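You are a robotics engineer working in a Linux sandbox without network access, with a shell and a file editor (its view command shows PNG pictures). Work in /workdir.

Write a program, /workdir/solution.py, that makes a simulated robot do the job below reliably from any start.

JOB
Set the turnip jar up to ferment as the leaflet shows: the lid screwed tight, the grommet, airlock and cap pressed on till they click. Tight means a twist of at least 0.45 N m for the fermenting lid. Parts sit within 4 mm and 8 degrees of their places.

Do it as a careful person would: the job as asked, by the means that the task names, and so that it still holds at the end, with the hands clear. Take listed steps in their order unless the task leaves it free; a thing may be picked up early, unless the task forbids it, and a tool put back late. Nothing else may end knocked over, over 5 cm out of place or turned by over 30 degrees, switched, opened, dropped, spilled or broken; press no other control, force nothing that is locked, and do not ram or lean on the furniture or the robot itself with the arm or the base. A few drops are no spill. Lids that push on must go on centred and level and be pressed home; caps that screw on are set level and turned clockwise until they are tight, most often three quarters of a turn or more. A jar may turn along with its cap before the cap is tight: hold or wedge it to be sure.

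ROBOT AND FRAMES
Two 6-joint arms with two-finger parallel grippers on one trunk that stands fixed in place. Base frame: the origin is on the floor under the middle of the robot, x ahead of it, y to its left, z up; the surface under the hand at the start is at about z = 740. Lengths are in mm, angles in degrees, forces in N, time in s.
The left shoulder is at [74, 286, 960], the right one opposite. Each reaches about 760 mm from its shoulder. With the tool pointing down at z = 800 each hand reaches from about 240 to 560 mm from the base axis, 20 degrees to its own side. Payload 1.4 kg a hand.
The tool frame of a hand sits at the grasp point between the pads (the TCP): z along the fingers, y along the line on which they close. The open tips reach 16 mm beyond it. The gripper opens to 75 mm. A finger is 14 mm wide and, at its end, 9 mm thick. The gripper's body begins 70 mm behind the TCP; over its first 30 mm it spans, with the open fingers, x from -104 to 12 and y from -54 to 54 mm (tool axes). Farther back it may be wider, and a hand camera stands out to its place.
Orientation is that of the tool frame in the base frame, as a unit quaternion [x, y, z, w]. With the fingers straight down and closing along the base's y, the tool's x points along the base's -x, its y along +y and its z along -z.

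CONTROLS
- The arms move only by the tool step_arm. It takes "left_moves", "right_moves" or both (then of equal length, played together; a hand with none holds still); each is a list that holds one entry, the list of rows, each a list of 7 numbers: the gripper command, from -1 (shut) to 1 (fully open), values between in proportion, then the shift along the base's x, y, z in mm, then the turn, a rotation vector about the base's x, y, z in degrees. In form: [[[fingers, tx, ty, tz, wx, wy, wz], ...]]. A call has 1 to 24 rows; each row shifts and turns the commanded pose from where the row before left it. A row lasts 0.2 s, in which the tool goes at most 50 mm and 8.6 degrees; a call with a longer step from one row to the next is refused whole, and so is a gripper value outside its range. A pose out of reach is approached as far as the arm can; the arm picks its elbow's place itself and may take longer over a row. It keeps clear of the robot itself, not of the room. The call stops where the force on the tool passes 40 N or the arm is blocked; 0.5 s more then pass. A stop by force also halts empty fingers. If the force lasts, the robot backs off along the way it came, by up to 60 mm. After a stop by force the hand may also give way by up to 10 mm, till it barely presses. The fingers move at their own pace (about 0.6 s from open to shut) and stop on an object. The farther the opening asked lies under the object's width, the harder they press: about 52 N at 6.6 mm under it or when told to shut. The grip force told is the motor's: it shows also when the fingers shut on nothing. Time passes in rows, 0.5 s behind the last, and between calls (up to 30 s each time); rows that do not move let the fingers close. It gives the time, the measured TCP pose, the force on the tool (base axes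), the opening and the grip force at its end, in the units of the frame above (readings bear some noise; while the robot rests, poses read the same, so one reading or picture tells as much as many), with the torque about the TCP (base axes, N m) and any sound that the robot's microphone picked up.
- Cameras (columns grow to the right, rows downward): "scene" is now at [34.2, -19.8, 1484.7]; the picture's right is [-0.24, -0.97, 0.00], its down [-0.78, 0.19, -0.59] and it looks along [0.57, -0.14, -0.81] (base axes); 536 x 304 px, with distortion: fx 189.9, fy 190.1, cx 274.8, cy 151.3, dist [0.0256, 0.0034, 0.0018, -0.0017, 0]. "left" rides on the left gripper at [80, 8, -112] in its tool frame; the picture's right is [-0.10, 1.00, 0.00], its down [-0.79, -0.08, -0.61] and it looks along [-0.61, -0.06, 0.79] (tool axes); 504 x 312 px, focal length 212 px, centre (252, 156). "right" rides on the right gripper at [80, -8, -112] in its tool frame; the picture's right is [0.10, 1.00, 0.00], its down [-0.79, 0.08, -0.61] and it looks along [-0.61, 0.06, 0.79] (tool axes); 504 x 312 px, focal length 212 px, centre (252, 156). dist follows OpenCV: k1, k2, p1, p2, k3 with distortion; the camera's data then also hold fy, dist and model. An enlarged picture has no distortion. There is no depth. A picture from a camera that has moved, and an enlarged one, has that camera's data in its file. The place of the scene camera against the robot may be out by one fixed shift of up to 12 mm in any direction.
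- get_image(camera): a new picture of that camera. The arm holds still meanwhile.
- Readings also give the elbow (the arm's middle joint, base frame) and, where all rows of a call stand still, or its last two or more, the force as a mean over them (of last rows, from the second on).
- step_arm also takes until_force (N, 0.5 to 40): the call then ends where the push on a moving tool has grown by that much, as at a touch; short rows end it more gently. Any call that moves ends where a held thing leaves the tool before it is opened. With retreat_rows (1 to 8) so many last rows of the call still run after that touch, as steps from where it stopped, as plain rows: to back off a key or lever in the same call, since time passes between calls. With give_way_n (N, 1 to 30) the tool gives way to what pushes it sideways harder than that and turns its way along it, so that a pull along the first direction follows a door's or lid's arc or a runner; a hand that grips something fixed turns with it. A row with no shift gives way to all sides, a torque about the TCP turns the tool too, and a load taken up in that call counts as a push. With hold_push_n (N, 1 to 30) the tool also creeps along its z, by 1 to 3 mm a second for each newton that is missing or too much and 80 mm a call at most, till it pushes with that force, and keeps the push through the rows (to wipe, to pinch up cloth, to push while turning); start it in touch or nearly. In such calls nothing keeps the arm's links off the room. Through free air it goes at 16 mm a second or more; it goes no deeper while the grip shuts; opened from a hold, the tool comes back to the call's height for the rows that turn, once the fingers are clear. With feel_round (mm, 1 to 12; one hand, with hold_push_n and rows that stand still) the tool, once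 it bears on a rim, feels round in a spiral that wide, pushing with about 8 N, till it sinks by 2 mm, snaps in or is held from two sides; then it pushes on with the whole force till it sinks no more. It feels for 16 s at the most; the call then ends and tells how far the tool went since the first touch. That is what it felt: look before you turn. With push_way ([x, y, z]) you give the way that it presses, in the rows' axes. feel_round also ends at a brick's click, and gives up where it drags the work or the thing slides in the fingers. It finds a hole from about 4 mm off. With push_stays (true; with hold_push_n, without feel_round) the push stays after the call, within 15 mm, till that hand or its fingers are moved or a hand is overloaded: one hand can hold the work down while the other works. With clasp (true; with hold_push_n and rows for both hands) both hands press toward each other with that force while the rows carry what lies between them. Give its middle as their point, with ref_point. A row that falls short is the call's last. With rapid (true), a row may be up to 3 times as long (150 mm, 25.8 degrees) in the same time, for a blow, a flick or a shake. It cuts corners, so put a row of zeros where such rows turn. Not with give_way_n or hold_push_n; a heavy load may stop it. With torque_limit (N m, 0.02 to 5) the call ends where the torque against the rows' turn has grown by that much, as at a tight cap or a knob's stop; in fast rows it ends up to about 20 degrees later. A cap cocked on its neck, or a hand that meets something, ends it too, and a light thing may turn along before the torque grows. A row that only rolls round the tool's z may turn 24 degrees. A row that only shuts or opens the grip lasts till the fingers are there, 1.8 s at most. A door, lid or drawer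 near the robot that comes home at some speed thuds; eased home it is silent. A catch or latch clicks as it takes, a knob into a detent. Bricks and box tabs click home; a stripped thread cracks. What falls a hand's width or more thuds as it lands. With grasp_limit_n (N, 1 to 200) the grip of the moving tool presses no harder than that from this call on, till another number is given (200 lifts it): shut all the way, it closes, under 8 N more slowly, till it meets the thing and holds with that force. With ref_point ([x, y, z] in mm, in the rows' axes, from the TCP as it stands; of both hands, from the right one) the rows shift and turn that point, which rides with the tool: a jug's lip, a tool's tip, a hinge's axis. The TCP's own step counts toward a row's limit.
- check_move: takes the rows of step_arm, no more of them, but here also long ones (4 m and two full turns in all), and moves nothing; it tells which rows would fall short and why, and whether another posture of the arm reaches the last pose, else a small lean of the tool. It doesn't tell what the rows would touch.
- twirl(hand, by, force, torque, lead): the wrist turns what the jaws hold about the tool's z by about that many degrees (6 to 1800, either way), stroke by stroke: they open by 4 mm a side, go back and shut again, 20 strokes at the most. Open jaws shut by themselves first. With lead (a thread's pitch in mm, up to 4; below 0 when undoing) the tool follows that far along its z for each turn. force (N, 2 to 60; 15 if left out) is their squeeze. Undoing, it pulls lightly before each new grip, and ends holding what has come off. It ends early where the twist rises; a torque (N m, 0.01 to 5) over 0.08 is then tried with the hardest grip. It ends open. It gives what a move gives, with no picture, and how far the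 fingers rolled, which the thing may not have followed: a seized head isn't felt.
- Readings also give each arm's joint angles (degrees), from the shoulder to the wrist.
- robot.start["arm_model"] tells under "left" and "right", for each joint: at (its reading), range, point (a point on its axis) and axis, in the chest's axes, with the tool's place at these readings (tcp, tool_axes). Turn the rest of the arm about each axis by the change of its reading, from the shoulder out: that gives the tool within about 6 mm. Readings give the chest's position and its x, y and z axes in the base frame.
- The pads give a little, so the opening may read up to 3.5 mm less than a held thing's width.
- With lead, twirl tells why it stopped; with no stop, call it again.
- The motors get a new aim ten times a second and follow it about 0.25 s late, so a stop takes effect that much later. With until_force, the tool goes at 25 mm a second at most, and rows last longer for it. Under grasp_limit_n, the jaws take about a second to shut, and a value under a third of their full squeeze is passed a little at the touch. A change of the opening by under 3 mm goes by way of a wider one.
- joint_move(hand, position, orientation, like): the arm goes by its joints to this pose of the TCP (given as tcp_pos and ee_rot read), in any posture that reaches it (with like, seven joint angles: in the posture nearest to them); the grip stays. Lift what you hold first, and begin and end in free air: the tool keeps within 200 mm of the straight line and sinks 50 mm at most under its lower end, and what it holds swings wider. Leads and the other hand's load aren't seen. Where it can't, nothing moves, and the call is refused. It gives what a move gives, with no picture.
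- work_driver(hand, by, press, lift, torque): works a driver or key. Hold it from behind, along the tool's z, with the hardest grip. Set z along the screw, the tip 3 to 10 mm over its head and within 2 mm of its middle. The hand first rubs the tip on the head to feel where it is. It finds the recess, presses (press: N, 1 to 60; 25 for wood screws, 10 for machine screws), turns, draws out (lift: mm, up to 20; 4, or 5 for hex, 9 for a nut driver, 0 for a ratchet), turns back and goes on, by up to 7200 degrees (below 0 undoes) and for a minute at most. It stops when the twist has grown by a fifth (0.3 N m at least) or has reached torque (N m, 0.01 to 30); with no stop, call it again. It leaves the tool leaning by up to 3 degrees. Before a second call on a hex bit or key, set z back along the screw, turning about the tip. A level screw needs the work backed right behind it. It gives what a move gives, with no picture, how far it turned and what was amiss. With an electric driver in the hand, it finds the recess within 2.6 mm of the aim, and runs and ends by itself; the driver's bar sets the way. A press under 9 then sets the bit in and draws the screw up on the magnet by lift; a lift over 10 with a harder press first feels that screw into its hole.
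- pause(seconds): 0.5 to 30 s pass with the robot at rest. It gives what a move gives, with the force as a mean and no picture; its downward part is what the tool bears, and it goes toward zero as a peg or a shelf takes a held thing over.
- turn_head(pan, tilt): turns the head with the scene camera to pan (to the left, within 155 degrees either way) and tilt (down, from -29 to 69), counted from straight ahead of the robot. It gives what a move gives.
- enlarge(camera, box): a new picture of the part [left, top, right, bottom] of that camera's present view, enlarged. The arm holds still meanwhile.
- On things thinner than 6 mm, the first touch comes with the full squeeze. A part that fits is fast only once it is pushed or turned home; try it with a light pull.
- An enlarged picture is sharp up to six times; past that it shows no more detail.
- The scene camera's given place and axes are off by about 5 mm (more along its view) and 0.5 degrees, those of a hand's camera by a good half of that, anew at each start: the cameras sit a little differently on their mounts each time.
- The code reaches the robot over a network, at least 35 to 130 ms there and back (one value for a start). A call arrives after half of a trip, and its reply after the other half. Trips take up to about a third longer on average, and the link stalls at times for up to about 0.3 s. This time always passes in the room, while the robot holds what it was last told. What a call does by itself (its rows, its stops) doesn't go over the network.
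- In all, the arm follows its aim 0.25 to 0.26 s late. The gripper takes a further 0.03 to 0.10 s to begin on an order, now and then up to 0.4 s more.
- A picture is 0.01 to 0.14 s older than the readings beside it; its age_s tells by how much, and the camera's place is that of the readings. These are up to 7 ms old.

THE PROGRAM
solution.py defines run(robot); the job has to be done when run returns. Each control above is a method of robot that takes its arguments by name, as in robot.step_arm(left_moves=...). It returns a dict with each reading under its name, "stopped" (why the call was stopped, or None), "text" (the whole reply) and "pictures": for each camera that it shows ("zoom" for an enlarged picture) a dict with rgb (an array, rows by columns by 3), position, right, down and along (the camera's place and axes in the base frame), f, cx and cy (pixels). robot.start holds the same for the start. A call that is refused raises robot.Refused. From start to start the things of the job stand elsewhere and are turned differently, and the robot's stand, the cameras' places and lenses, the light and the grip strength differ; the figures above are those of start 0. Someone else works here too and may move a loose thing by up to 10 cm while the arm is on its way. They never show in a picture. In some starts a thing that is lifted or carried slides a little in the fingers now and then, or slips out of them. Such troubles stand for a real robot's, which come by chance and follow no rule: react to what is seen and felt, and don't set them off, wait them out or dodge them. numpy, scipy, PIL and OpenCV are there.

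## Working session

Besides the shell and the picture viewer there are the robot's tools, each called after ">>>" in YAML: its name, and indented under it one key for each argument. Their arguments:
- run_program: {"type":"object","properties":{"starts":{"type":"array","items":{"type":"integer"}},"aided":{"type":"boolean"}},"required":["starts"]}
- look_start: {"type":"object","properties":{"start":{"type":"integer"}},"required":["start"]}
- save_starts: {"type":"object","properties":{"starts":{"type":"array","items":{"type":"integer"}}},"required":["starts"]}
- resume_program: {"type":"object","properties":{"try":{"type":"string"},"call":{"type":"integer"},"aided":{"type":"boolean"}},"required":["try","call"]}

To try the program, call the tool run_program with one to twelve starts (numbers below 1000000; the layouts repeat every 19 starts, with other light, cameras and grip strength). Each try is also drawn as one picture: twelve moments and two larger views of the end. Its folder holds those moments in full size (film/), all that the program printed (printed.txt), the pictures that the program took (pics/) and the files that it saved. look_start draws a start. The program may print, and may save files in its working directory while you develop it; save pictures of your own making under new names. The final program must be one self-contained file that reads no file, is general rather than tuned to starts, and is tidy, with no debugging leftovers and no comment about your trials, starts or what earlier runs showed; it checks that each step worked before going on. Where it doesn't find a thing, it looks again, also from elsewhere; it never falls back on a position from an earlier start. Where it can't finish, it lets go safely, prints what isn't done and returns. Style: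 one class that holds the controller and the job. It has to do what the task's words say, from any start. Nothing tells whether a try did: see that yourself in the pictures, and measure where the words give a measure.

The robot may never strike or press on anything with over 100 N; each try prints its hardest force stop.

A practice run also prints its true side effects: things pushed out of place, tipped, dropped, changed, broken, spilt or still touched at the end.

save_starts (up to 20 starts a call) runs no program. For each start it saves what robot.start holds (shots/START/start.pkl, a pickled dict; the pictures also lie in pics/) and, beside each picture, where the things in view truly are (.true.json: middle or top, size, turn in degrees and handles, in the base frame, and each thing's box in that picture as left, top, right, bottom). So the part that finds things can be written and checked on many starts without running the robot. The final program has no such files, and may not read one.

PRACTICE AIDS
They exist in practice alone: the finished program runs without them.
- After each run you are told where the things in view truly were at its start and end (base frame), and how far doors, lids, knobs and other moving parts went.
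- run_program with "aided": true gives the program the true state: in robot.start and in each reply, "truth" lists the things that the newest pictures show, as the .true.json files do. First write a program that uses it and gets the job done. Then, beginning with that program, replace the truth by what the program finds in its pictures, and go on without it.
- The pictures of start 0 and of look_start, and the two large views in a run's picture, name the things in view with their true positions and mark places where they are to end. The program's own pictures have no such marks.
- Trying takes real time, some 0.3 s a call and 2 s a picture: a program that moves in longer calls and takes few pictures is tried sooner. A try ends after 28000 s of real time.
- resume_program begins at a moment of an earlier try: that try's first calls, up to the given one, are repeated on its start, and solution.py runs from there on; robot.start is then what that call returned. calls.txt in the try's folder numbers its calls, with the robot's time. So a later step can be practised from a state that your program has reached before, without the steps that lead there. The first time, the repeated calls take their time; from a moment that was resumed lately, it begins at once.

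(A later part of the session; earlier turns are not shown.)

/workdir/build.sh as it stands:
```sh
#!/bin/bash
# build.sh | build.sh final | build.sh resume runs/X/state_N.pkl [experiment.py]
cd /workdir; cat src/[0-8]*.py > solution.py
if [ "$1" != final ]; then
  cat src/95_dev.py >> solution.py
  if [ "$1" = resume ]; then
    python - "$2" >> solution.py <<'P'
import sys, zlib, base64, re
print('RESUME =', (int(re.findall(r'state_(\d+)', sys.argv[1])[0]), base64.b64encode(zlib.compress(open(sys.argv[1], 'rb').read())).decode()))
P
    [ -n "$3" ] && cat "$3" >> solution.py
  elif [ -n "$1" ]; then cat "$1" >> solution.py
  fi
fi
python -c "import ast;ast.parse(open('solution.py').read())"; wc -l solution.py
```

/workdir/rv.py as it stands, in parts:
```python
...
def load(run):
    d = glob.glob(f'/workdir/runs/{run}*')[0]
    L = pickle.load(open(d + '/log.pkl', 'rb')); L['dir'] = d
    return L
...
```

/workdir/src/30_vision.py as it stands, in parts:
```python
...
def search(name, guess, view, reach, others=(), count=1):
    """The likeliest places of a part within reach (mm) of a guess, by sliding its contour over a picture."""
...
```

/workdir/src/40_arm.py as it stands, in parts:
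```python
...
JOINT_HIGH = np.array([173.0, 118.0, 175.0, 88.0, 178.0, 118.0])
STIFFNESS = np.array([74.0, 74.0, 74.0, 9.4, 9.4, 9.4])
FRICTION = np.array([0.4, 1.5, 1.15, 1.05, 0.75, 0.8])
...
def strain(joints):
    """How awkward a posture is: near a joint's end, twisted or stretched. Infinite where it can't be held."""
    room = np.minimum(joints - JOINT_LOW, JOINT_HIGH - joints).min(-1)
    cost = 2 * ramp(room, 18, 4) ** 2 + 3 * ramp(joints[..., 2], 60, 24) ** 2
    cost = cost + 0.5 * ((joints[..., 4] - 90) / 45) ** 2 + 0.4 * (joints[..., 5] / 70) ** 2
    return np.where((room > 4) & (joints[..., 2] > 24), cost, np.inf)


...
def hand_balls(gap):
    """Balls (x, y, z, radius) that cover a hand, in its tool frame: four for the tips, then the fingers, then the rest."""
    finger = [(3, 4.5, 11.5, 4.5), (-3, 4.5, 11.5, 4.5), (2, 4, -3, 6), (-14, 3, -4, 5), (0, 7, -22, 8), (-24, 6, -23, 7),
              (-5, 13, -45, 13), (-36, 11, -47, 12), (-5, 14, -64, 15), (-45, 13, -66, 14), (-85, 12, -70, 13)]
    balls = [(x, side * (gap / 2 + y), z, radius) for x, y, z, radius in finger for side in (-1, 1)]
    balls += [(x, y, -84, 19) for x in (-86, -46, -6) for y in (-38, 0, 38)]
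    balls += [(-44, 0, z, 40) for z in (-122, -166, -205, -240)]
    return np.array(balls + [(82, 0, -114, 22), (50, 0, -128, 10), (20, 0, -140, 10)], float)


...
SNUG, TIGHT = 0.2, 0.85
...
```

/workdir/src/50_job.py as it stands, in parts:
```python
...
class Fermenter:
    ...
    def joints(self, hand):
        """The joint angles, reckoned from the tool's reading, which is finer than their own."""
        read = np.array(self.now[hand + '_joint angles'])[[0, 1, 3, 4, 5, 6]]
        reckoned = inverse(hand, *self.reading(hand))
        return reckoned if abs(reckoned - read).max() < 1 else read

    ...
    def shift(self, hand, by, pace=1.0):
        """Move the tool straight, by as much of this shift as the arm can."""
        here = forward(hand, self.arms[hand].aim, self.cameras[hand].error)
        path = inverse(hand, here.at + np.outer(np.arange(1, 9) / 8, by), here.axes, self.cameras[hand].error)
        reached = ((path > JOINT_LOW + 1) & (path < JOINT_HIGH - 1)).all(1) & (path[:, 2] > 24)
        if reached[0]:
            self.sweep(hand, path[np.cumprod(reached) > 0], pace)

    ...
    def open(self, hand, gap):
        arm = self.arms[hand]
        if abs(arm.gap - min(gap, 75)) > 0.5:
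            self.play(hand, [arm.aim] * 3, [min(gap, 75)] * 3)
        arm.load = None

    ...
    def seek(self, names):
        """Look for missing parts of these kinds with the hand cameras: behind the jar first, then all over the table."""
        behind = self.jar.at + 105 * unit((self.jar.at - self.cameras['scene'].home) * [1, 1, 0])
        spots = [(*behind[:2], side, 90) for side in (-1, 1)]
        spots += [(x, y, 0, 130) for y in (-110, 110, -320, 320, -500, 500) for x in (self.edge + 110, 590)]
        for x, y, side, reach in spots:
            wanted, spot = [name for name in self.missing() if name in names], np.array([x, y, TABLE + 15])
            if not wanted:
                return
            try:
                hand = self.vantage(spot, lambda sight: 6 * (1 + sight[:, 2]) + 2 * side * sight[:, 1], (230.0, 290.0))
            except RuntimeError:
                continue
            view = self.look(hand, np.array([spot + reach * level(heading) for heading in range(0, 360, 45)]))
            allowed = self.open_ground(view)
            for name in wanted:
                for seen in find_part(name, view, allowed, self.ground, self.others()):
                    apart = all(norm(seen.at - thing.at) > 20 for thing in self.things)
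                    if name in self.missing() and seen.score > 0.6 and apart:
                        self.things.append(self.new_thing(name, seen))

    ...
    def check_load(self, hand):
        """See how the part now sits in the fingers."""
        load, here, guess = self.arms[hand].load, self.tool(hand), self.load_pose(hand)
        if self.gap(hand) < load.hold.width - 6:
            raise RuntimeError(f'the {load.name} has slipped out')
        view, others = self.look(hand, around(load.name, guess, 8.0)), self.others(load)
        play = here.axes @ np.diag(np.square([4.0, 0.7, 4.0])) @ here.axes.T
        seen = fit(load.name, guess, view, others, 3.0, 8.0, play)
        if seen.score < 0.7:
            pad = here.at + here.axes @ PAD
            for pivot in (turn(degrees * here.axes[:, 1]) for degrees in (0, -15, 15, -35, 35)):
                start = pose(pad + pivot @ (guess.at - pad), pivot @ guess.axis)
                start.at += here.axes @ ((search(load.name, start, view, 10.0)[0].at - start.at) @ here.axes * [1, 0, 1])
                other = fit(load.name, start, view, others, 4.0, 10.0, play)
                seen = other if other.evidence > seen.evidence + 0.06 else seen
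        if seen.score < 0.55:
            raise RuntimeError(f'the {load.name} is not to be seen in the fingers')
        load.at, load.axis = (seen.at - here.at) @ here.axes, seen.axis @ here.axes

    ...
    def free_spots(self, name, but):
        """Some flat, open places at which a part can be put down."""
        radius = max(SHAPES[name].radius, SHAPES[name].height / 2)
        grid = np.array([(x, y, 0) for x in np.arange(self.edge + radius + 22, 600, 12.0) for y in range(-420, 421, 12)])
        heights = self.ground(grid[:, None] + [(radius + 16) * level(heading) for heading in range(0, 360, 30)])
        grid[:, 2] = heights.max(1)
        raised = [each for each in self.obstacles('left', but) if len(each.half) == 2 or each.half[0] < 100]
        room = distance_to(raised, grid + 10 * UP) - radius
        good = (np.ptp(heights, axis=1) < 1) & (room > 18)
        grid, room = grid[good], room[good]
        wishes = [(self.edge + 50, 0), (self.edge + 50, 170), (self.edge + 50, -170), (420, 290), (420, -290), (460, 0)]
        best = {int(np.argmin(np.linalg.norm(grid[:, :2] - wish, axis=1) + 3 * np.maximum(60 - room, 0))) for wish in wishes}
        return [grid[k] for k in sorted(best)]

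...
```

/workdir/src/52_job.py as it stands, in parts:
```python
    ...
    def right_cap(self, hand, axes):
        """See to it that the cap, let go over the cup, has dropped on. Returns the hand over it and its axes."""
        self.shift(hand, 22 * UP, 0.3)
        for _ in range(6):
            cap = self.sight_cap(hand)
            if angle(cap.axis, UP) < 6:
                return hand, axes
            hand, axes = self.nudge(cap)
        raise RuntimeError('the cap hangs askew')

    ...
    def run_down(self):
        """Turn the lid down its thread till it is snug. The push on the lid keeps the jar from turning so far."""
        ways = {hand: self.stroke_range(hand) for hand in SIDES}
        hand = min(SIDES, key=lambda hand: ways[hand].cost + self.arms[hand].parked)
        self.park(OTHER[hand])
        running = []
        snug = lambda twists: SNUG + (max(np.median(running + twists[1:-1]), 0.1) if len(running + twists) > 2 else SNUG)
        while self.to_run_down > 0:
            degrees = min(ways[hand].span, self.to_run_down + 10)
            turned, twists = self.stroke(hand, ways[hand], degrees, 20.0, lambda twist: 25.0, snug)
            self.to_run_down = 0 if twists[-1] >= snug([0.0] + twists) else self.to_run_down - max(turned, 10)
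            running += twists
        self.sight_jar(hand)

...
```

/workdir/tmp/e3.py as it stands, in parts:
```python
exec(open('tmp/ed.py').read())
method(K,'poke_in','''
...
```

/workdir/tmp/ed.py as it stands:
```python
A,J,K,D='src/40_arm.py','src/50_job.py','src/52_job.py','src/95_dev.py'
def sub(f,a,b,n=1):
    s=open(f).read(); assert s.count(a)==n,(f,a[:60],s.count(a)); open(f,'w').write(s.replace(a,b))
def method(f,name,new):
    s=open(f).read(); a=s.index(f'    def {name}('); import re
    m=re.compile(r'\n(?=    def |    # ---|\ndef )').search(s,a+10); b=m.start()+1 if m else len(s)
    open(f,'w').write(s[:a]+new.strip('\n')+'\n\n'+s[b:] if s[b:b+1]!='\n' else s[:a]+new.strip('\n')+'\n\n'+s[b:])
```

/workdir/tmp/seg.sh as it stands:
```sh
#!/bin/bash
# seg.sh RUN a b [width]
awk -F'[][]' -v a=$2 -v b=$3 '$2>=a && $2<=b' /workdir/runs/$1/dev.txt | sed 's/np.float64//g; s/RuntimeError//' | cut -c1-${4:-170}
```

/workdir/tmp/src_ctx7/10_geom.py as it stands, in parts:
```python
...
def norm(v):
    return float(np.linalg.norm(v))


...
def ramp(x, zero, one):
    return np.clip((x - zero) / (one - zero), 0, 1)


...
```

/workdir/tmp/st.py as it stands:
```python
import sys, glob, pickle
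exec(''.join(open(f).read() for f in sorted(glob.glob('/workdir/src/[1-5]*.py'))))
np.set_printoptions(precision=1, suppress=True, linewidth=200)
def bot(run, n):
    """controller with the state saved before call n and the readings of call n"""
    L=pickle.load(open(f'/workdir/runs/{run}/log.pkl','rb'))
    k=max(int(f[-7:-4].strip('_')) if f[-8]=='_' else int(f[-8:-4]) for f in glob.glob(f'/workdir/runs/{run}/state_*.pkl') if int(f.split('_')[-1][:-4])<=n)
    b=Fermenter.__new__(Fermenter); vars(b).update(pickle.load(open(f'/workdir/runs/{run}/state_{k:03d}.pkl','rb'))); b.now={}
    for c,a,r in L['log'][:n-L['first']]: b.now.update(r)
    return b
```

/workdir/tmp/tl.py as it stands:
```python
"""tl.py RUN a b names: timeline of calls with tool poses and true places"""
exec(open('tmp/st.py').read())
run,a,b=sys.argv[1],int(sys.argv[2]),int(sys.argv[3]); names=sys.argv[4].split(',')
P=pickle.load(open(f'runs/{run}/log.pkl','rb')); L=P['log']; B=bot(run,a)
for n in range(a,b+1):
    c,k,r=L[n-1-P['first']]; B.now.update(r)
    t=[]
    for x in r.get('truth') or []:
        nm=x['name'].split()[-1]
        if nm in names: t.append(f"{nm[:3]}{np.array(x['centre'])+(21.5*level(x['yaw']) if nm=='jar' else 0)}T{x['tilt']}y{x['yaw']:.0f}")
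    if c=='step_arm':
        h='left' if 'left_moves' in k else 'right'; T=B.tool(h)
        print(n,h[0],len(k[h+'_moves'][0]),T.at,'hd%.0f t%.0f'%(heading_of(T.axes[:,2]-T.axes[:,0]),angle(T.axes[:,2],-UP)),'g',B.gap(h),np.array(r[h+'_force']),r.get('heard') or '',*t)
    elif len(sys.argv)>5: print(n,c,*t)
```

```bash
cd /workdir && cat > tmp/e.py <<'E'
exec(open('tmp/ed.py').read())
sub(A,'"""Balls (x, y, z, radius) that cover a hand, in its tool frame: four for the tips, then the fingers, then the rest."""','"""Balls (x, y, z, radius) that cover a hand, in its tool frame: four for the tips, the fingers, then the rest."""')
sub(A,"""(0, 7, -22, 8), (-24, 6, -23, 7),
              (-5, 13, -45, 13), (-36, 11, -47, 12), (-5, 14, -64, 15), (-45, 13, -66, 14), (-85, 12, -70, 13)]""","""(0, 7, -22, 8),
              (-24, 6, -23, 7), (-5, 13, -45, 13), (-36, 11, -47, 12), (-5, 14, -64, 15), (-45, 13, -66, 14),
              (-85, 12, -70, 13)]""")
sub(J,"behind the jar first, then all over the table.","behind the jar first, then everywhere.")
sub(J,"""                start.at += here.axes @ ((search(load.name, start, view, 10.0)[0].at - start.at) @ here.axes * [1, 0, 1])
""","""                slipped = (search(load.name, start, view, 10.0)[0].at - start.at) @ here.axes
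                start.at += here.axes @ (slipped * [1, 0, 1])
""")
sub(J,"""        grid = np.array([(x, y, 0) for x in np.arange(self.edge + radius + 22, 600, 12.0) for y in range(-420, 421, 12)])
""","""        depths = np.arange(self.edge + radius + 22, 600, 12.0)
        grid = np.array([(x, y, 0) for x in depths for y in range(-420, 421, 12)])
""")
sub(J,"""        best = {int(np.argmin(np.linalg.norm(grid[:, :2] - wish, axis=1) + 3 * np.maximum(60 - room, 0))) for wish in wishes}
""","""        cramped = 3 * np.maximum(60 - room, 0)
        best = {int(np.argmin(np.linalg.norm(grid[:, :2] - wish, axis=1) + cramped)) for wish in wishes}
""")
sub(K,"""        snug = lambda twists: SNUG + (max(np.median(running + twists[1:-1]), 0.1) if len(running + twists) > 2 else SNUG)
""","""
        def snug(twists):
            return SNUG + (max(np.median(running + twists[1:-1]), 0.1) if len(running + twists) > 2 else SNUG)

""")
sub(J,"(path[:, 2] > 24)","(path[:, 2] > STRETCHED)")
sub(A,"(joints[..., 2] > 24)","(joints[..., 2] > STRETCHED)")
sub(A,"ramp(joints[..., 2], 60, 24)","ramp(joints[..., 2], 60, STRETCHED)")
sub(A,"STIFFNESS = ","STRETCHED = 24.0\nSTIFFNESS = ")
sub(K,'"""See to it that the cap, let go over the cup, has dropped on.','"""See to it that the cap, once let go, lies level on the cup.')
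E
python tmp/e.py; ./build.sh; awk 'length>120 {print FILENAME": "FNR": "length}' src/[0-8]*.py
```

```text
2520 solution.py
```

>>> run_program:
  starts: [76,80,84,94]
  aided: true

```text
start 76: the program ran to its end; ended at 1112 s after 541 calls; force stops 0; side effects: none; picture: runs/052_start76/film.png
truly, at the start (base frame, mm): turnip jar middle [545.0, -4.0, 815.0], turned 78.0 degrees; pickle follower middle [309.0, 190.0, 768.0], turned 14.0 degrees; stoneware weight middle [352.0, 22.0, 747.0], turned -129.0 degrees; stoneware weight middle [321.0, 309.0, 752.0], turned 110.0 degrees; jar gasket middle [527.0, 177.0, 761.0], turned -89.0 degrees; airlock bell middle [315.0, -85.0, 757.0], turned 97.0 degrees; fermenting lid middle [613.0, -346.0, 763.0], turned 91.0 degrees; lid grommet middle [442.0, -222.0, 758.0], turned 144.0 degrees; airlock cup middle [438.0, -285.0, 782.0], turned 110.0 degrees; airlock cap middle [447.0, -412.0, 747.0], turned 142.0 degrees; grey fermenting board middle [476.0, -255.0, 754.0], turned -90.0 degrees; white fermenting board middle [471.0, 231.0, 748.0], turned -89.0 degrees
truly, at the end (base frame, mm): turnip jar middle [543.0, -4.0, 815.0], turned 66.0 degrees; pickle follower middle [550.0, 14.0, 862.0], turned -47.0 degrees; stoneware weight middle [550.0, 13.0, 849.0], turned -121.0 degrees; stoneware weight middle [550.0, 14.0, 863.0], turned 28.0 degrees; jar gasket middle [551.0, 15.0, 888.0], turned -110.0 degrees; airlock bell middle [551.0, 14.0, 951.0], turned 130.0 degrees; fermenting lid middle [551.0, 15.0, 895.0], turned -71.0 degrees; lid grommet middle [551.0, 15.0, 913.0], turned 174.0 degrees; airlock cup middle [551.0, 15.0, 940.0], turned 138.0 degrees; airlock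 cap middle [551.0, 15.0, 973.0], turned 123.0 degrees; grey fermenting board middle [476.0, -255.0, 754.0], turned -90.0 degrees; white fermenting board middle [471.0, 231.0, 748.0], turned -89.0 degrees
193:lid is not where it was seen | 541:Not done: a joint of airlock, which has sprung open

start 80: the program ran to its end; ended at 643 s after 337 calls; force stops 0; side effects: none; picture: runs/052_start80/film.png
truly, at the start (base frame, mm): turnip jar middle [580.0, -63.0, 815.0], turned -151.0 degrees; pickle follower middle [424.0, 5.0, 768.0], turned 157.0 degrees; stoneware weight middle [471.0, 290.0, 753.0], turned 128.0 degrees; stoneware weight middle [482.0, 105.0, 755.0], turned 101.0 degrees; jar gasket middle [590.0, 109.0, 761.0], turned -89.0 degrees; airlock bell middle [369.0, -266.0, 751.0], turned 87.0 degrees; fermenting lid middle [571.0, -266.0, 766.0], turned 3.0 degrees; lid grommet middle [378.0, -320.0, 750.0], turned -98.0 degrees; airlock cup middle [444.0, -209.0, 782.0], turned -38.0 degrees; airlock cap middle [540.0, -465.0, 747.0], turned -172.0 degrees; grey fermenting board middle [525.0, -288.0, 754.0], turned -90.0 degrees; white fermenting board middle [534.0, 163.0, 748.0], turned -89.0 degrees
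truly, at the end (base frame, mm): turnip jar middle [580.0, -63.0, 815.0], turned -151.0 degrees; pickle follower middle [551.0, -76.0, 862.0], turned 99.0 degrees; stoneware weight middle [551.0, -76.0, 874.0], turned 13.0 degrees; stoneware weight middle [578.0, -67.0, 865.0], turned 130.0 degrees; jar gasket middle [590.0, 109.0, 761.0], turned -89.0 degrees; airlock bell middle [369.0, -266.0, 751.0], turned 87.0 degrees; fermenting lid middle [571.0, -266.0, 766.0], turned 3.0 degrees; lid grommet middle [378.0, -320.0, 750.0], turned -98.0 degrees; airlock cup middle [444.0, -209.0, 782.0], turned -38.0 degrees; airlock cap middle [540.0, -465.0, 747.0], turned -172.0 degrees; grey fermenting board middle [525.0, -288.0, 754.0], turned -90.0 degrees
90:follower does not go in | 149:weight is not to be seen in its place | 164:weight is not where it was seen | 199:weight does not go in | 224:weight does not go in | 270:weight does not go in | 302:weight is not to be seen in its place | 318:weight is not to be seen in its place | 332:weight is not to be seen in its place | 337:Not done: weight, weight, gasket, lid, grommet, cup, bell, c

start 84: the program ran to its end; ended at 1647 s after 842 calls; force stops 1, the hardest at 40 N; side effects: none; picture: runs/052_start84/film.png
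truly, at the start (base frame, mm): turnip jar middle [597.0, 12.0, 815.0], turned 0.0 degrees; pickle follower middle [361.0, 26.0, 764.0], turned -19.0 degrees; stoneware weight middle [483.0, 246.0, 755.0], turned -136.0 degrees; stoneware weight middle [365.0, 209.0, 747.0], turned 95.0 degrees; jar gasket middle [581.0, 160.0, 761.0], turned -90.0 degrees; airlock bell middle [527.0, -121.0, 757.0], turned -34.0 degrees; fermenting lid middle [569.0, -232.0, 766.0], turned 156.0 degrees; lid grommet middle [398.0, -67.0, 750.0], turned -17.0 degrees; airlock cup middle [379.0, -207.0, 774.0], turned 42.0 degrees; airlock cap middle [534.0, -371.0, 755.0], turned 44.0 degrees; white fermenting board middle [526.0, 215.0, 748.0], turned -90.0 degrees; grey fermenting board middle [526.0, -255.0, 754.0], turned -90.0 degrees
truly, at the end (base frame, mm): turnip jar middle [588.0, 7.0, 815.0], turned -29.0 degrees; pickle follower middle [605.0, -8.0, 862.0], turned -43.0 degrees; stoneware weight middle [605.0, -8.0, 849.0], turned -118.0 degrees; stoneware weight middle [605.0, -8.0, 863.0], turned 26.0 degrees; jar gasket middle [607.0, -4.0, 888.0], turned -128.0 degrees; airlock bell middle [693.0, 28.0, 757.0], turned -39.0 degrees; fermenting lid middle [607.0, -3.0, 895.0], turned -59.0 degrees; lid grommet middle [714.0, 60.0, 757.0], turned -33.0 degrees; airlock cup middle [700.0, 38.0, 759.0], turned -12.0 degrees; airlock cap middle [682.0, 11.0, 761.0], turned 138.0 degrees; grey fermenting board middle [526.0, -255.0, 754.0], turned -90.0 degrees
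120:left arm stopped: stopped in row 8 (left hand): held thing l | 135:weight is not where it was seen | 196:left arm stopped: stopped in row 11 (left hand): held thing  | 217:left arm stopped: stopped in row 6 (left hand): force on too | 622:right arm does not reach there | 638:cup has not gone home | 842:Not done: a joint of airlock, which has sprung open

start 94: the program ran to its end; ended at 1242 s after 596 calls; force stops 1, the hardest at 40 N; side effects: none; picture: runs/052_start94/film.png
truly, at the start (base frame, mm): turnip jar middle [431.0, -28.0, 815.0], turned -180.0 degrees; pickle follower middle [300.0, 153.0, 772.0], turned -79.0 degrees; stoneware weight middle [296.0, 310.0, 755.0], turned 30.0 degrees; stoneware weight middle [497.0, 291.0, 755.0], turned 82.0 degrees; jar gasket middle [468.0, 145.0, 761.0], turned -89.0 degrees; airlock bell middle [562.0, -13.0, 757.0], turned -115.0 degrees; fermenting lid middle [406.0, -415.0, 762.0], turned -103.0 degrees; lid grommet middle [566.0, -349.0, 752.0], turned 126.0 degrees; airlock cup middle [269.0, 20.0, 774.0], turned 116.0 degrees; airlock cap middle [263.0, -253.0, 747.0], turned -38.0 degrees; grey fermenting board middle [426.0, -255.0, 754.0], turned -90.0 degrees; white fermenting board middle [412.0, 199.0, 748.0], turned -89.0 degrees
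truly, at the end (base frame, mm): turnip jar middle [395.0, -53.0, 815.0], turned 65.0 degrees; pickle follower middle [403.0, -34.0, 862.0], turned 146.0 degrees; stoneware weight middle [403.0, -33.0, 849.0], turned -73.0 degrees; jar gasket middle [404.0, -35.0, 888.0], turned 140.0 degrees; airlock bell middle [404.0, -35.0, 951.0], turned -134.0 degrees; fermenting lid middle [404.0, -34.0, 895.0], turned 20.0 degrees; lid grommet middle [404.0, -34.0, 914.0], turned -176.0 degrees; airlock cup middle [404.0, -34.0, 940.0], turned 76.0 degrees; airlock cap middle [403.0, -34.0, 973.0], turned 83.0 degrees; grey fermenting board middle [447.0, -254.0, 754.0], turned -89.0 degrees; white fermenting board middle [412.0, 199.0, 748.0], turned -89.0 degrees
202:lid is not where it was seen | 527:right arm stopped: stopped in row 6 (right hand): force on t | 596:The jar is set up.
```

```bash
cd /workdir && grep -n "HEARD" runs/052_start76/dev.txt | tail -6; grep -A200 "step 5 grommet" runs/052_start76/dev.txt | grep -E "HEARD|creep|slide|lean|enter|across|press_home|onward|step" | cut -c1-150; echo; tmp/seg.sh 052_start80 55 200 170 | grep -vE "inspect|survey"
```

```text
134:[404] HEARD snap [-0.5, 1.0, 5.6]
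151:[449] HEARD snap [-0.1, 0.4, 4.5]
186:[523] HEARD pop [1.4, 0.2, 0.6]
190:[530] HEARD snap [1.7, 0.9, 0.7]
[230] --- step 5 grommet 452s cpu66
[324] --- step 5 grommet 687s cpu70
[355] --- step 5 grommet 744s cpu74
[373] onward left L11 a0 r0 tilt50 cost1.0 to hd-30 
[382] enter True [0.8 0.2 4. ] 10.5
[398]   creep 11 from [-0.3 -0.   8.2] to [ 0.4 -0.3 -2.7] lowest -2.7
[399]   slide 5.5 tips [0.6 0.4 2.1] [-1.3, 1.3, 1.6] true [ 0.  0. 20.]
[404] HEARD snap [-0.5, 1.0, 5.6]
[405] press_home grommet high4.0 clicks 1 [('gro', 914.0, 0)]
[407] --- step 6 cup 838s cpu80
[422] onward right L6 a0 r0 tilt45 cost0.9 to hd30 
[432] enter True [ 1.2  0.2 10.5] 19.0
[444]   creep 5 from [ 0.9 -0.1 14.6] to [0.2 0.4 1.3] lowest 1.3
[445]   slide 5.5 tips [-0.1 -0.3  9.5] [-1.8, -1.3, -0.1] true [ 0.  0. 46.]
[449] HEARD snap [-0.1, 0.4, 4.5]
[450] press_home cup high10.5 clicks 2 [('gro', 914.0, 0), ('cup', 940.0, 0)]
[452] --- step 7 bell 930s cpu84
[469] onward left L13 a0 r0 tilt45 cost0.7 to hd-30 
[483]   creep 7 from [-0.  -0.  14.3] to [-0.2  0.2 -2.6] lowest -2.6
[484]   slide 17.1 bell [-0.1  0.3 23.7] [-1.9, 1.2, 1.1] true [ 1. -2. 35.]
[488] --- step 8 cap 1003s cpu91
[503] onward right L2 a0 r0 tilt45 cost0.9 to hd30 
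[511] across ['sc0.83/0.59', 'sc0.67/0.80'] miss [0.2 0.1 0. ] rel [ 0.1 -0.3 14.4] true [ 0. -1. 46.]
[521]   creep 9 from [-0.8  1.3 10.7] to [-0.1 -0.5 -4.9] lowest -5.0
[522]   slide 10.0 cap [-0.3 -0.8  6.8] [-1.8, -1.2, 1.4] true [-1.  0. 39.]
[523] HEARD pop [1.4, 0.2, 0.6]
[523]   lean 1.3 1.2 [-1.2 -1.1 -3.9] [1.4, 0.2, 0.6] [553.3  11.2 974.4] T1.2 err[ 3.3 -2.8  0.4] T1 y123
[523] enter True [-1.2 -1.1  1.9] 9.0
[530] HEARD snap [1.7, 0.9, 0.7]
[531] press_home cap high1.0 clicks 2 [('gro', 913.0, 0), ('cup', 940.0, 0), ('cap', 973.0, 0)]

[61] seek fol wei wei gas lid gro cup bel_T88 cap
[61] --- step 0 follower 73s cpu27
[65] pick follower hd41 right L13 a0 r0 tilt35 cost-1.4 to hd30 
[72] grasp follower gap 10.4 [-0.   1.4  1.8] [1.3, 0.3, 0.3]
[74] load sc0.91/0.86 n1 gap 10.4 [12.1  0.2 15.9] phi35 [418.1   1.2 809.4] T8.6 err[-1.9 -4.8  0.4] T7 y157
[74] onward right L13 a0 r0 tilt35 cost0.1 to hd30 
[77] sight jar sc0.75/0.47 [562.7 -76.7 810.8] T0.2 err[ 1.5 -3.3 -4.2] T0 y-151
[80] load sc0.88/0.86 n1 gap 10.4 [12.3  0.5 16.1] phi35 [560.4 -77.9 912.3] T0.9 err[-0.6 -6.9 -2.7] T3 y146
[81] refit jar sc0.70/0.39 [566.9 -77.  807.7] T0.4 err[ 5.7 -3.5 -7.3] T0 y-151 
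[83] load sc0.91/0.86 n1 gap 10.4 [12.1  0.6 15.9] phi35 [569.3 -75.7 927.6] T0.8 err[ 0.3 -6.7 -2.4] T1 y147
[84] refit jar sc0.62/0.27 [567.4 -77.1 806.8] T0.7 err[ 6.2 -3.7 -8.2] T0 y-151 
[89]   lean 3.0 2.5 [1.4 0.9 0.9] [2.5, 0.3, 3.4] [568.8 -76.1 910.1] T0.5 err[-1.2 -6.1 -3.9] T1 y146
[90]   lean 4.0 4.5 [1.1 1.4 0.6] [3.6, 0.9, 7.3] [568.5 -75.6 909.7] T0.3 err[-1.5 -5.6 -4.3] T1 y146
[90] enter False [ 1.1  1.4 55.8] 52.0
[90] RAISE step ('the follower does not go in') sc0.62/0.27
[90] >> Trouble: the follower does not go in
[92] --- step 0 follower 146s cpu33
[101] onward right L13 a0 r0 tilt35 cost0.5 to hd-10 
[103] sight jar sc0.85/0.49 [561.  -76.9 810.1] T0.2 err[-0.2 -3.5 -4.9] T0 y-151
[106] load sc0.85/0.86 n1 gap 10.4 [11.6  1.  16.3] phi35 [561.5 -76.1 914. ] T0.3 err[-0.5 -5.1 -3. ] T1 y106
[107] refit jar sc0.70/0.34 [561.2 -77.9 810.9] T0.3 err[ 0.  -4.5 -4.1] T0 y-151 
[109] enter True [ 0.1  1.4 46.9] 52.0
[111]   lean 1.0  [-2.7 -1.1  2.5] [-0.2, -0.4, -0.2] [558.6 -79.1 860.4] T0.1 err[ 0.6 -6.1 -2.6] T0 y100
[115] refit jar sc0.74/0.37 [562.7 -78.4 809.8] T0.4 err[ 1.5 -5.  -5.2] T0 y-151 
[115] confirm follower sc0.98/0.43 off [-6.2 -0.   3.3] [556.5 -78.5 860.1] T0.8 err[-1.5 -5.5 -1.9] T0 y100
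[115] --- step 1 weight 188s cpu38
[121] pick weight hd40 right L2 a0 r0 tilt30 cost-1.0 to hd20 
[129] grasp weight gap 52.8 [-0.2  0.8  0.1] [1.7, 1.2, 0.5]
[131] load sc0.85/0.80 n1 gap 52.8 [ 1.7  0.7 10.9] phi30 [474.9  98.8 787.6] T1.4 err[-3.1 -2.2 -0.4] T1 y101
[131] onward right L2 a0 r0 tilt30 cost0.3 to hd20 
[133] sight jar sc0.68/0.71 [561.  -76.8 811.8] T0.5 err[-0.2 -3.4 -3.2] T0 y-151
[136] load sc0.89/0.79 n1 gap 52.8 [ 1.4  0.5 11. ] phi30 [556.  -76.1 906.9] T0.2 err[-0.  -4.1 -4.1] T0 y81
[137] refit follower sc0.89/0.93 [556.3 -76.7 859.9] T1.5 err[-1.7 -3.7 -2.1] T0 y100 [-4.7  0. ]
[141] enter True [-2.7 -0.6 37.2] 45.0
[149] refit follower sc0.97/0.62 [549.8 -79.3 859.7] T1.7 err[-1.2 -5.3 -2.3] T0 y99 [-11.2  -2.5]
[149] confirm weight sc0.25/0.83 off [-0.6  0.8 -0.5] [549.5 -78.3 846.2] T4.0 err[-28.5 -12.3 -18.8] T133 y128
[149] RAISE step ('the weight is not to be seen in its place') sc0.28/0.95
[149] >> Trouble: the weight is not to be seen in its place
[152] --- step 1 weight 275s cpu46
[164] >> Trouble: the weight is not where it was seen
[166] --- step 1 weight 296s cpu53
[177] pick weight hd0 left L2 a0 r0 tilt40 cost-0.5 to hd-40 
[184] grasp weight gap 52.9 [1.2 0.4 0.5] [-0.4, -1.2, 0.4]
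[186] load sc0.79/0.79 n1 gap 52.9 [ 3.7 -0.2  9.1] phi41 [443.  380.1 790.6] T0.8 err[-4.   4.1  0.6] T1 y126
[186] onward left L2 a0 r0 tilt40 cost0.6 to hd-40 
[189] sight jar sc0.76/0.64 [562.6 -74.7 817.3] T1.1 err[ 1.4 -2.3  2.3] T0 y-151
[192] load sc0.80/0.80 n1 gap 52.9 [ 2.1 -0.4 11.6] phi40 [549.  -76.6 905.8] T1.7 err[ 2.  -3.6  2.8] T3 y86
[193] refit follower sc0.78/0.89 [550.8 -76.  865.8] T2.4 err[-0.2 -2.   3.8] T0 y99 [-11.7  -1.3]
[198]   lean 3.0 2.5 [ 1.7 -0.3  0.2] [-1.3, 1.8, 1.7] [552.8 -77.  896.1] T3.2 err[ 1.8 -3.   1.1] T2 y86
[199]   lean 4.0 4.5 [ 0.9 -0.9  0.3] [-4.2, 3.6, 0.7] [552.  -77.6 895.4] T3.5 err[ 1.  -3.6  0.4] T2 y86
[199] enter False [ 0.9 -0.9 42.5] 45.0
[199] RAISE step ('the weight does not go in') sc0.78/0.89
[199] >> Trouble: the weight does not go in
```

```bash
cd /workdir && python tmp/tl.py 052_start80 137 149 weight,follower | cut -c1-200; echo; tmp/seg.sh 052_start84 95 842 150 | grep -E "HEARD|STOPPED|RAISE|creep|slide|lean|enter|across|press_home|onward|--- step|confirm" | cut -c1-140
```

```text
138 r 15 [551.7 -80.7 896.5] hd20 t30 g 52.8 [ 3.4  2.  -0.5]  fol[555. -73. 862.]T0y100 wei[471. 290. 753.]T15y128 wei[555. -73. 889.]T1y81
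139 r 14 [554.3 -78.1 906. ] hd20 t31 g 52.8 [ 0.5 -0.8 -2.2]  fol[555. -73. 862.]T0y100 wei[471. 290. 753.]T15y128 wei[558. -71. 899.]T2y81
140 r 10 [554.3 -79.6 908.6] hd20 t31 g 52.8 [-1.4 -1.  -1.8]  fol[555. -73. 862.]T0y100 wei[471. 290. 753.]T15y128 wei[558. -72. 902.]T2y81
141 r 15 [550.6 -80.2 894. ] hd20 t31 g 52.8 [-2.5 -0.2 -2.3]  fol[555. -73. 862.]T0y100 wei[471. 290. 753.]T15y128 wei[555. -74. 887.]T1y81
142 r 11 [558.  -78.7 900.5] hd20 t32 g 52.8 [-0.5 -0.6 -1.3]  fol[555. -73. 862.]T0y100 wei[471. 290. 753.]T15y128 wei[562. -71. 894.]T3y81
143 r 13 [558.1 -78.5 899.2] hd20 t32 g 52.8 [-1.2  0.2  0.7]  fol[556. -73. 862.]T0y99 wei[471. 290. 753.]T15y128 wei[562. -71. 893.]T2y81
144 r 12 [562.6 -78.4 898.6] hd20 t32 g 52.8 [-0.6  0.3  2.1]  fol[560. -71. 862.]T0y100 wei[471. 290. 753.]T15y128 wei[566. -70. 893.]T3y81
145 r 3 [562.6 -78.4 898.7] hd20 t32 g 52.8 [-1.3  0.1  2.4]  fol[560. -71. 862.]T0y100 wei[471. 290. 753.]T15y128 wei[567. -70. 893.]T3y81
146 r 3 [562.8 -78.8 898.7] hd20 t33 g 57.9 [-1.2  0.7  0.6]  fol[551. -74. 862.]T0y99 wei[471. 290. 753.]T15y128 wei[578. -66. 865.]T133y128
147 r 3 [562.8 -78.9 898.5] hd20 t33 g 35.5 [-0.8 -0.2  0.2]  fol[551. -74. 862.]T0y99 wei[471. 290. 753.]T15y128 wei[578. -66. 865.]T133y128
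148 r 11 [559.2 -81.4 932.2] hd20 t31 g 35.5 [1.5 0.8 0.4]  fol[551. -74. 862.]T0y99 wei[471. 290. 753.]T15y128 wei[578. -66. 865.]T133y128

[119] onward left L2 a0 r0 tilt45 cost0.5 to hd-30 
[120] STOPPED stopped in row 8 (left hand): the held thing left the tool; the commanded pose is now the measured one
[120] RAISE play ('the left arm stopped: stopped in row 8 (left hand): the held thing left the tool; the commanded pose is now the measured 
[123] --- step 1 weight 199s cpu44
[135] RAISE inspect ('the weight is not where it was seen') sc0.52/0.65
[137] --- step 1 weight 220s cpu50
[157] onward left L2 a0 r0 tilt50 cost1.6 to hd10 
[166] enter True [-0.3 -0.1 39.5] 45.0
[174] confirm weight sc0.76/0.46 off [ 1.   0.4 -0.9] [620.6  13.6 849.3] T0.7 err[1.6 1.6 0.3] T0 y-88
[174] --- step 2 weight 292s cpu59
[196] STOPPED stopped in row 11 (left hand): the held thing left the tool; the commanded pose is now the measured one
[196] RAISE play ('the left arm stopped: stopped in row 11 (left hand): the held thing left the tool; the commanded pose is now the measured
[199] --- step 2 weight 335s cpu66
[217] STOPPED stopped in row 6 (left hand): the force on the tool passed its limit at 40 N (the readings are from after the stop); the comma
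[217] RAISE play ('the left arm stopped: stopped in row 6 (left hand): the force on the tool passed its limit at 40 N (the readings are from
[220] --- step 2 weight 371s cpu72
[241] onward left L2 a0 r0 tilt50 cost0.7 to hd-30 
[249] enter True [-1.7  1.4 23.4] 31.0
[257] confirm weight sc0.76/0.74 off [ 0.6  0.2 -0.4] [623.1  14.1 864.4] T0.5 err[1.1 3.1 1.4] T0 y55
[257] --- step 3 gasket 441s cpu78
[296] --- step 3 gasket 526s cpu83
[319] onward left L4 a40 r0 tilt45 cost1.8 to hd-20 
[331] enter True [ 0.   2.  -0.1] 7.5
[333]   lean 4.0  [ 0.2  2.1 -1.6] [-4.8, 1.8, 2.7] [617.5  15.1 886.3] T0.9 err[-0.5  3.1 -2.7] T2 y-99
[337] confirm gasket sc0.94/1.00 off [ 0.7  0.9 -0.5] [618.8  14.2 889.1] T0.5 err[0.8 2.2 1.1] T0 y-99
[337] --- step 4 lid 604s cpu90
[352] onward right L12 a0 r0 tilt50 cost0.9 to hd30 
[362] enter True [-0.9 -0.1  5.9] 16.0
[364]   lean 4.0  [-1.4 -0.1 -2.9] [1.0, 0.9, 4.3] [617.8   8.8 901. ] T0.8 err[-0.2 -3.2 -0. ] T0 y156
[368] confirm lid sc0.78/0.86 off [-0.2  0.4 -1.6] [619.3   9.3 902.3] T0.8 err[ 1.3 -2.7  1.3] T0 y156
[368] --- step 5 grommet 667s cpu94
[377] STOPPED stopped in row 6 (right hand): the arm was blocked; the commanded pose is now the measured one
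[378] STOPPED stopped in row 8 (right hand): the arm was blocked; the commanded pose is now the measured one
[390] STOPPED stopped in row 6 (right hand): the arm was blocked; the commanded pose is now the measured one
[391] STOPPED stopped in row 8 (right hand): the arm was blocked; the commanded pose is now the measured one
[403] STOPPED stopped in row 6 (right hand): the arm was blocked; the commanded pose is now the measured one
[404] STOPPED stopped in row 8 (right hand): the arm was blocked; the commanded pose is now the measured one
[415] STOPPED stopped in row 6 (right hand): the arm was blocked; the commanded pose is now the measured one
[427] STOPPED stopped in row 6 (right hand): the arm was blocked; the commanded pose is now the measured one
[428] STOPPED stopped in row 8 (right hand): the arm was blocked; the commanded pose is now the measured one
[439] STOPPED stopped in row 6 (right hand): the arm was blocked; the commanded pose is now the measured one
[451] STOPPED stopped in row 6 (right hand): the arm was blocked; the commanded pose is now the measured one
[463] STOPPED stopped in row 6 (right hand): the arm was blocked; the commanded pose is now the measured one
[464] STOPPED stopped in row 8 (right hand): the arm was blocked; the commanded pose is now the measured one
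[475] STOPPED stopped in row 6 (right hand): the arm was blocked; the commanded pose is now the measured one
[493] --- step 5 grommet 982s cpu98
[524] --- step 5 grommet 1043s cpu104
[549] onward right L11 a0 r0 tilt50 cost1.1 to hd30 
[560]   lean 3.0 2.5 [-0.   0.7 -7.5] [1.2, 1.2, -0.5] [613.   -9.9 917.8] T0.2 err[ 2.  -3.9  2.8] T2 y-27
[560] enter True [-0.   0.7  3. ] 10.5
[575]   creep 10 from [ 1.5  1.3 10.2] to [-0.3  0.1 -2.5] lowest -2.5
[576]   slide 5.5 tips [-0.5  0.4 -0.9] [-5.4, -2.7, 0.3] true [ 0.  0. 20.]
[580] HEARD snap [1.4, 0.1, 6.3]
[581] press_home grommet high3.0 clicks 1 [('gro', 914.0, 0)]
[583] confirm grommet sc0.87/0.69 off [ 1.9  0.7 -1.4] [613.7  -8.8 913.4] T0.5 err[ 2.7 -2.8 -0.6] T0 y-26
[583] --- step 6 cup 1146s cpu111
[606] onward right L6 a0 r0 tilt50 cost2.9 to hd30 
[620] enter True [-0.8  0.8  7.8] 19.0
[622] RAISE press_home ('the right arm does not reach there') sc0.84/0.47
[625] --- step 6 cup 1224s cpu117
[638] confirm cup sc0.74/0.89 off [ 3.1 -1.2  6.6] [616.1 -11.2 947.2] T4.5 err[ 4.1 -4.2  0.2] T4 y44
[638] RAISE step ('the cup has not gone home') sc0.74/0.89
[640] --- step 6 cup 1244s cpu121
[661] HEARD pop [-0.5, 0.7, -1.0]
[662] onward left L6 a0 r0 tilt55 cost2.0 to hd-30 
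[671] enter True [-1.1  0.2 12.5] 19.0
[689]   creep 12 from [ 0.5 -0.  10.3] to [-0.6 -0.3 -4.4] lowest -4.7
[690]   slide 5.5 tips [-1.2 -0.4 10.5] [-2.2, 0.1, 0.6] true [ 0. -1. 48.]
[695] HEARD snap [-1.9, 0.9, 4.8]
[696] press_home cup high12.5 clicks 1 [('gro', 913.0, 0), ('cup', 940.0, 0)]
[698] confirm cup sc0.77/0.64 off [ 0.4 -1.5 -1.4] [607.5  -3.4 940.5] T1.8 err[0.5 0.6 0.5] T0 y45
[698] --- step 7 bell 1344s cpu127
[715] onward right L13 a0 r0 tilt50 cost1.7 to hd30 
[734]   creep 11 from [-1.3 -1.  10.9] to [ 0.7 -0.1 -3.3] lowest -3.3
[735]   slide 19.6 bell [-0.  -0.6 23.1] [-1.1, 0.0, 0.2] true [-2.  0. 35.]
[739] confirm bell sc0.84/0.58 off [-2.1  0.4 -0.1] [607.8  -7.3 950.9] T1.3 err[ 3.8 -3.3 -0.1] T0 y-15
[739] --- step 8 cap 1422s cpu132
[755] onward right L2 a0 r0 tilt45 cost1.9 to hd30 
[763] across ['sc0.92/0.59', 'sc0.70/1.00'] miss [-0.6 -0.3  0. ] rel [-1.6  2.4 30.3] true [-2.  2. 62.]
[772]   creep 8 from [ 0.  -0.1  7.3] to [ 0.3 -0.1  1.3] lowest -3.0
[773]   slide 10.0 cap [ 0.5 -0.4  8.1] [-7.1, -3.3, 0.5] true [ 0.  0. 40.]
[774]   lean 1.3 1.2 [-0.6 -0.1 -5.1] [-2.0, -0.5, -0.2] [609.6  -9.  973.2] T1.2 err[ 3.6 -5.   0.2] T1 y84
[774] enter True [-0.6 -0.1  1.9] 9.0
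[823]   creep 7 from [ 0.7 -0.1 13.3] to [-0.3 -0.5 -6.6] lowest -6.6
[824]   slide 5.5 tips [-0.8 -0.2 -2.1] [-2.1, -0.8, -0.3] true [ 1.  0. 52.]
[832] HEARD snap [-0.1, 1.2, 7.6]
[833] press_home cap high1.0 clicks 2 [('gro', 914.0, 3), ('cup', 941.0, 3), ('cap', 973.0, 3)]
[835] confirm cap sc0.99/0.24 off [-6.4 -3.3 20.7] [602.  -13.7 991.1] T3.1 err[-6.  -9.7  4.1] T4 y84
[838] HEARD thud [1.9, 0.7, -0.3]
```

```bash
cd /workdir && tmp/seg.sh 052_start84 617 662 150 | cut -c1-170; python tmp/tl.py 052_start84 655 662 cup,grommet | cut -c1-170;  python tmp/tl.py 052_start84 211 218 weight | cut -c1-170; tmp/seg.sh 052_start94 500 596 150 | grep -vE "inspect|load"| cut -c1-150; python tmp/tl.py 052_start94 524 528 cap | cut -c1-170
```

```text
[620] enter True [-0.8  0.8  7.8] 19.0
[622] RAISE press_home ('the right arm does not reach there') sc0.84/0.47
[622] >> Trouble: the right arm does not reach there
[625] --- step 6 cup 1224s cpu117
[635] survey bel cap jar [614.5 -11.2 814.6] 146 True
[636] vantage right [ 581.4  -28.2 1016.2]
[637] sight lid sc0.77/0.43 [613.3 -10.  895.5] T0.6 err[ 2.3 -4.   0.5] T0 y-59
[638] refit lid sc0.79/0.39 [613.  -10.1 895.6] T0.6 err[ 2.  -4.1  0.6] T0 y-59 
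[638] confirm cup sc0.74/0.89 off [ 3.1 -1.2  6.6] [616.1 -11.2 947.2] T4.5 err[ 4.1 -4.2  0.2] T4 y44
[638] RAISE step ('the cup has not gone home') sc0.74/0.89
[638] >> Trouble: the cup has not gone home
[640] --- step 6 cup 1244s cpu121
[649] survey cup bel cap jar [613.  -10.1 814. ] 147 True
[651] inspect cup sc0.77/0.88 [614.5  -5.8 947.9] T1.7 err[2.5 1.2 0.9] T4 y44
[651] pick cup hd-30 left L6 a0 r0 tilt55 cost-0.2 to hd-30 
[655] inspect cup sc0.74/0.88 [612.7  -6.2 948.8] T3.6 err[0.7 0.8 1.8] T4 y44
[660] grasp cup gap 34.6 [ 0.4  0.4 -2. ] [-2.2, 0.9, 0.9]
[661] HEARD pop [-0.5, 0.7, -1.0]
[662] load sc0.75/0.66 n1 gap 34.6 [5.5 0.  9.8] phi52 [ 613.6   -5.  1005.4] T2.4 err[0.6 3.  1.4] T4 y45
[662] onward left L6 a0 r0 tilt55 cost2.0 to hd-30 
656 l 19 [610.   -2.3 977.5] hd-30 t53 g 53.9 [-1.4  0.  -0.2]  gro[611.  -6. 914.]T0y-26 cup[612.  -7. 947.]T4y44
657 l 13 [602.3  -2.6 950.1] hd-30 t50 g 53.9 [-1.   0.6 -0.4]  gro[611.  -6. 914.]T0y-26 cup[612.  -7. 947.]T4y44
658 l 14 [607.6  -4.8 974.6] hd-30 t52 g 53.9 [ 3.5 -1.6  1.5]  gro[611.  -6. 914.]T0y-26 cup[612.  -7. 947.]T4y44
659 l 16 [607.4  -4.  959.3] hd-30 t52 g 53.9 [ 1.1 -0.5  0.3]  gro[611.  -6. 914.]T0y-26 cup[612.  -7. 947.]T4y44
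660 l 6 [607.7  -3.  959.2] hd-30 t52 g 34.6 [-2.2  0.9  0.9]  gro[611.  -6. 914.]T0y-26 cup[612.  -8. 947.]T4y45
661 l 13 [ 609.7   -3.1 1015.8] hd-30 t52 g 34.6 [-0.5  0.7 -1. ] pop gro[608.  -4. 919.]T14y-26 cup[ 613.   -8. 1004.]T4y45
212 l 3 [339.  214.4 816.7] hd-20 t42 g 72.2 [ 0.5 -0.5  0.3]  wei[619.  12. 849.]T0y-88 wei[368. 206. 747.]T0y97
213 l 8 [364.7 205.1 785.3] hd-10 t45 g 72.2 [ 0.6 -1.  -0.3]  wei[619.  12. 849.]T0y-88 wei[368. 206. 747.]T0y97
214 l 16 [359.7 205.9 775. ] hd-10 t45 g 72.2 [ 0.5 -0.6 -3.1]  wei[619.  12. 849.]T0y-88 wei[368. 206. 747.]T0y97
216 l 14 [358.7 208.  761.6] hd-10 t44 g 72.2 [0.5 0.  0.1]  wei[619.  12. 849.]T0y-88 wei[368. 206. 747.]T0y97
217 l 13 [357.4 208.6 755.3] hd-10 t44 g 71.8 [-2.2  0.8  5.1]  wei[619.  12. 849.]T0y-88 wei[368. 206. 747.]T0y97
218 l 3 [357.4 208.6 755.3] hd-10 t44 g 71.8 [-2.5  0.7  5.2]  wei[619.  12. 849.]T0y-88 wei[368. 206. 747.]T0y97
[502] refit cup sc0.80/0.87 [405.3 -36.8 941.6] T1.1 err[ 1.3 -2.8  1.6] T0 y76 
[508]   creep 5 from [-1.  -0.  11.3] to [ 0.1 -0.3  0.2] lowest 0.2
[509]   slide 15.8 bell [-0.  -0.2 25.7] [-1.9, 1.0, 0.3] true [ 0. -1. 37.]
[513] refit cup sc0.83/0.78 [405.  -36.8 941.5] T1.0 err[ 1.  -2.8  1.5] T0 y76 
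[513] confirm bell sc0.75/1.00 off [ 0.9 -1.4 -0.8] [405.9 -38.  952.2] T0.6 err[ 1.9 -3.   1.2] T0 y-134
[513] --- step 8 cap 1078s cpu130
[519] pick cap hd70 right L2 a0 r0 tilt25 cost4.7 to hd40 
[527] STOPPED stopped in row 6 (right hand): the force on the tool passed its limit at 40 N (the readings are from after the stop); the commanded pose
[527] RAISE play ('the right arm stopped: stopped in row 6 (right hand): the force on the tool passed its limit at 40 N (the readings are from after t
[527] >> Trouble: the right arm stopped: stopped in row 6 (right hand): the force on the tool passed its limit at 40 N (the readings are from after th
[530] --- step 8 cap 1115s cpu132
[540] survey cap jar [403.1 -38.4 816.2] 245 True
[543] pick cap hd-80 right L2 a0 r0 tilt25 cost-0.0 to hd40 
[550] grasp cap gap 41.1 [ 1.5 -0.8  0.2] [0.2, 1.1, 0.9]
[552] onward right L2 a0 r0 tilt25 cost0.3 to hd40 
[555] sight lid sc0.85/0.86 [403.7 -38.3 895.9] T0.7 err[-0.3 -4.3  0.9] T0 y20
[559] refit cup sc0.79/0.74 [405.9 -39.2 939.6] T1.0 err[ 1.9 -5.2 -0.4] T0 y76 
[560] vantage left [ 321.7   66.2 1087.1]
[561] across ['sc0.84/0.68', 'sc0.69/0.81'] miss [-0.2 -0.2  0. ] rel [-0.   3.1 16.3] true [-1.  3. 48.]
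[568]   creep 6 from [-1.9 -0.2 11.7] to [-0.1  0.5 -0.5] lowest -0.5
[569]   slide 10.0 cap [0.1 0.2 7. ] [-3.7, -1.5, -0.2] true [-1.  0. 39.]
[570]   lean 1.3 1.2 [ 0.  -0.3 -1.8] [-0.9, -0.7, -1.3] [406.  -40.1 976.1] T1.1 err[ 2.  -6.1  0.1] T0 y83
[570] enter True [ 0.  -0.3  4.2] 9.0
[574] sight_cap sc0.88/1.00 low-54 [406.6 -39.4 973.6] T1.0 err[ 2.6 -5.4  0.6] T0 y83 rel [ 0.  0. 33.]
[585] HEARD snap [-1.6, -1.3, -1.6]
[586] press_home cap high1.0 clicks 3 [('gro', 914.0, 0), ('cup', 940.0, 0), ('cap', 973.0, 0)]
[588] refit cup sc0.89/0.23 [404.4 -39.1 939.7] T1.1 err[ 0.4 -5.1 -0.3] T0 y76 
[588] confirm cap sc0.89/1.00 off [1.2 1.1 1.4] [405.7 -38.6 973.4] T1.0 err[ 2.7 -4.6  0.4] T0 y83
[596] >> The jar is set up.
[596] END cpu138
524 r 14 [ 255.7 -259.7  762. ] hd70 t25 g 59.6 [-2.1 -0.8  2.3]  cap[ 263. -253.  747.]T0y-38
525 r 11 [ 256.1 -260.2  761.8] hd70 t25 g 59.4 [-2.6 -0.5  5.6]  cap[ 263. -253.  747.]T0y-38
526 r 10 [ 258.9 -259.3  761.8] hd70 t25 g 59.4 [-2.5 -1.3  5.8]  cap[ 263. -253.  747.]T0y-38
527 r 12 [ 270.  -258.4  761.8] hd70 t26 g 59.4 [1.6 1.  2. ]  cap[ 264. -253.  747.]T0y-38
528 r 3 [ 270.  -258.4  761.8] hd70 t26 g 59.4 [ 1.1 -0.6  1.1]  cap[ 264. -253.  747.]T0y-38
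```

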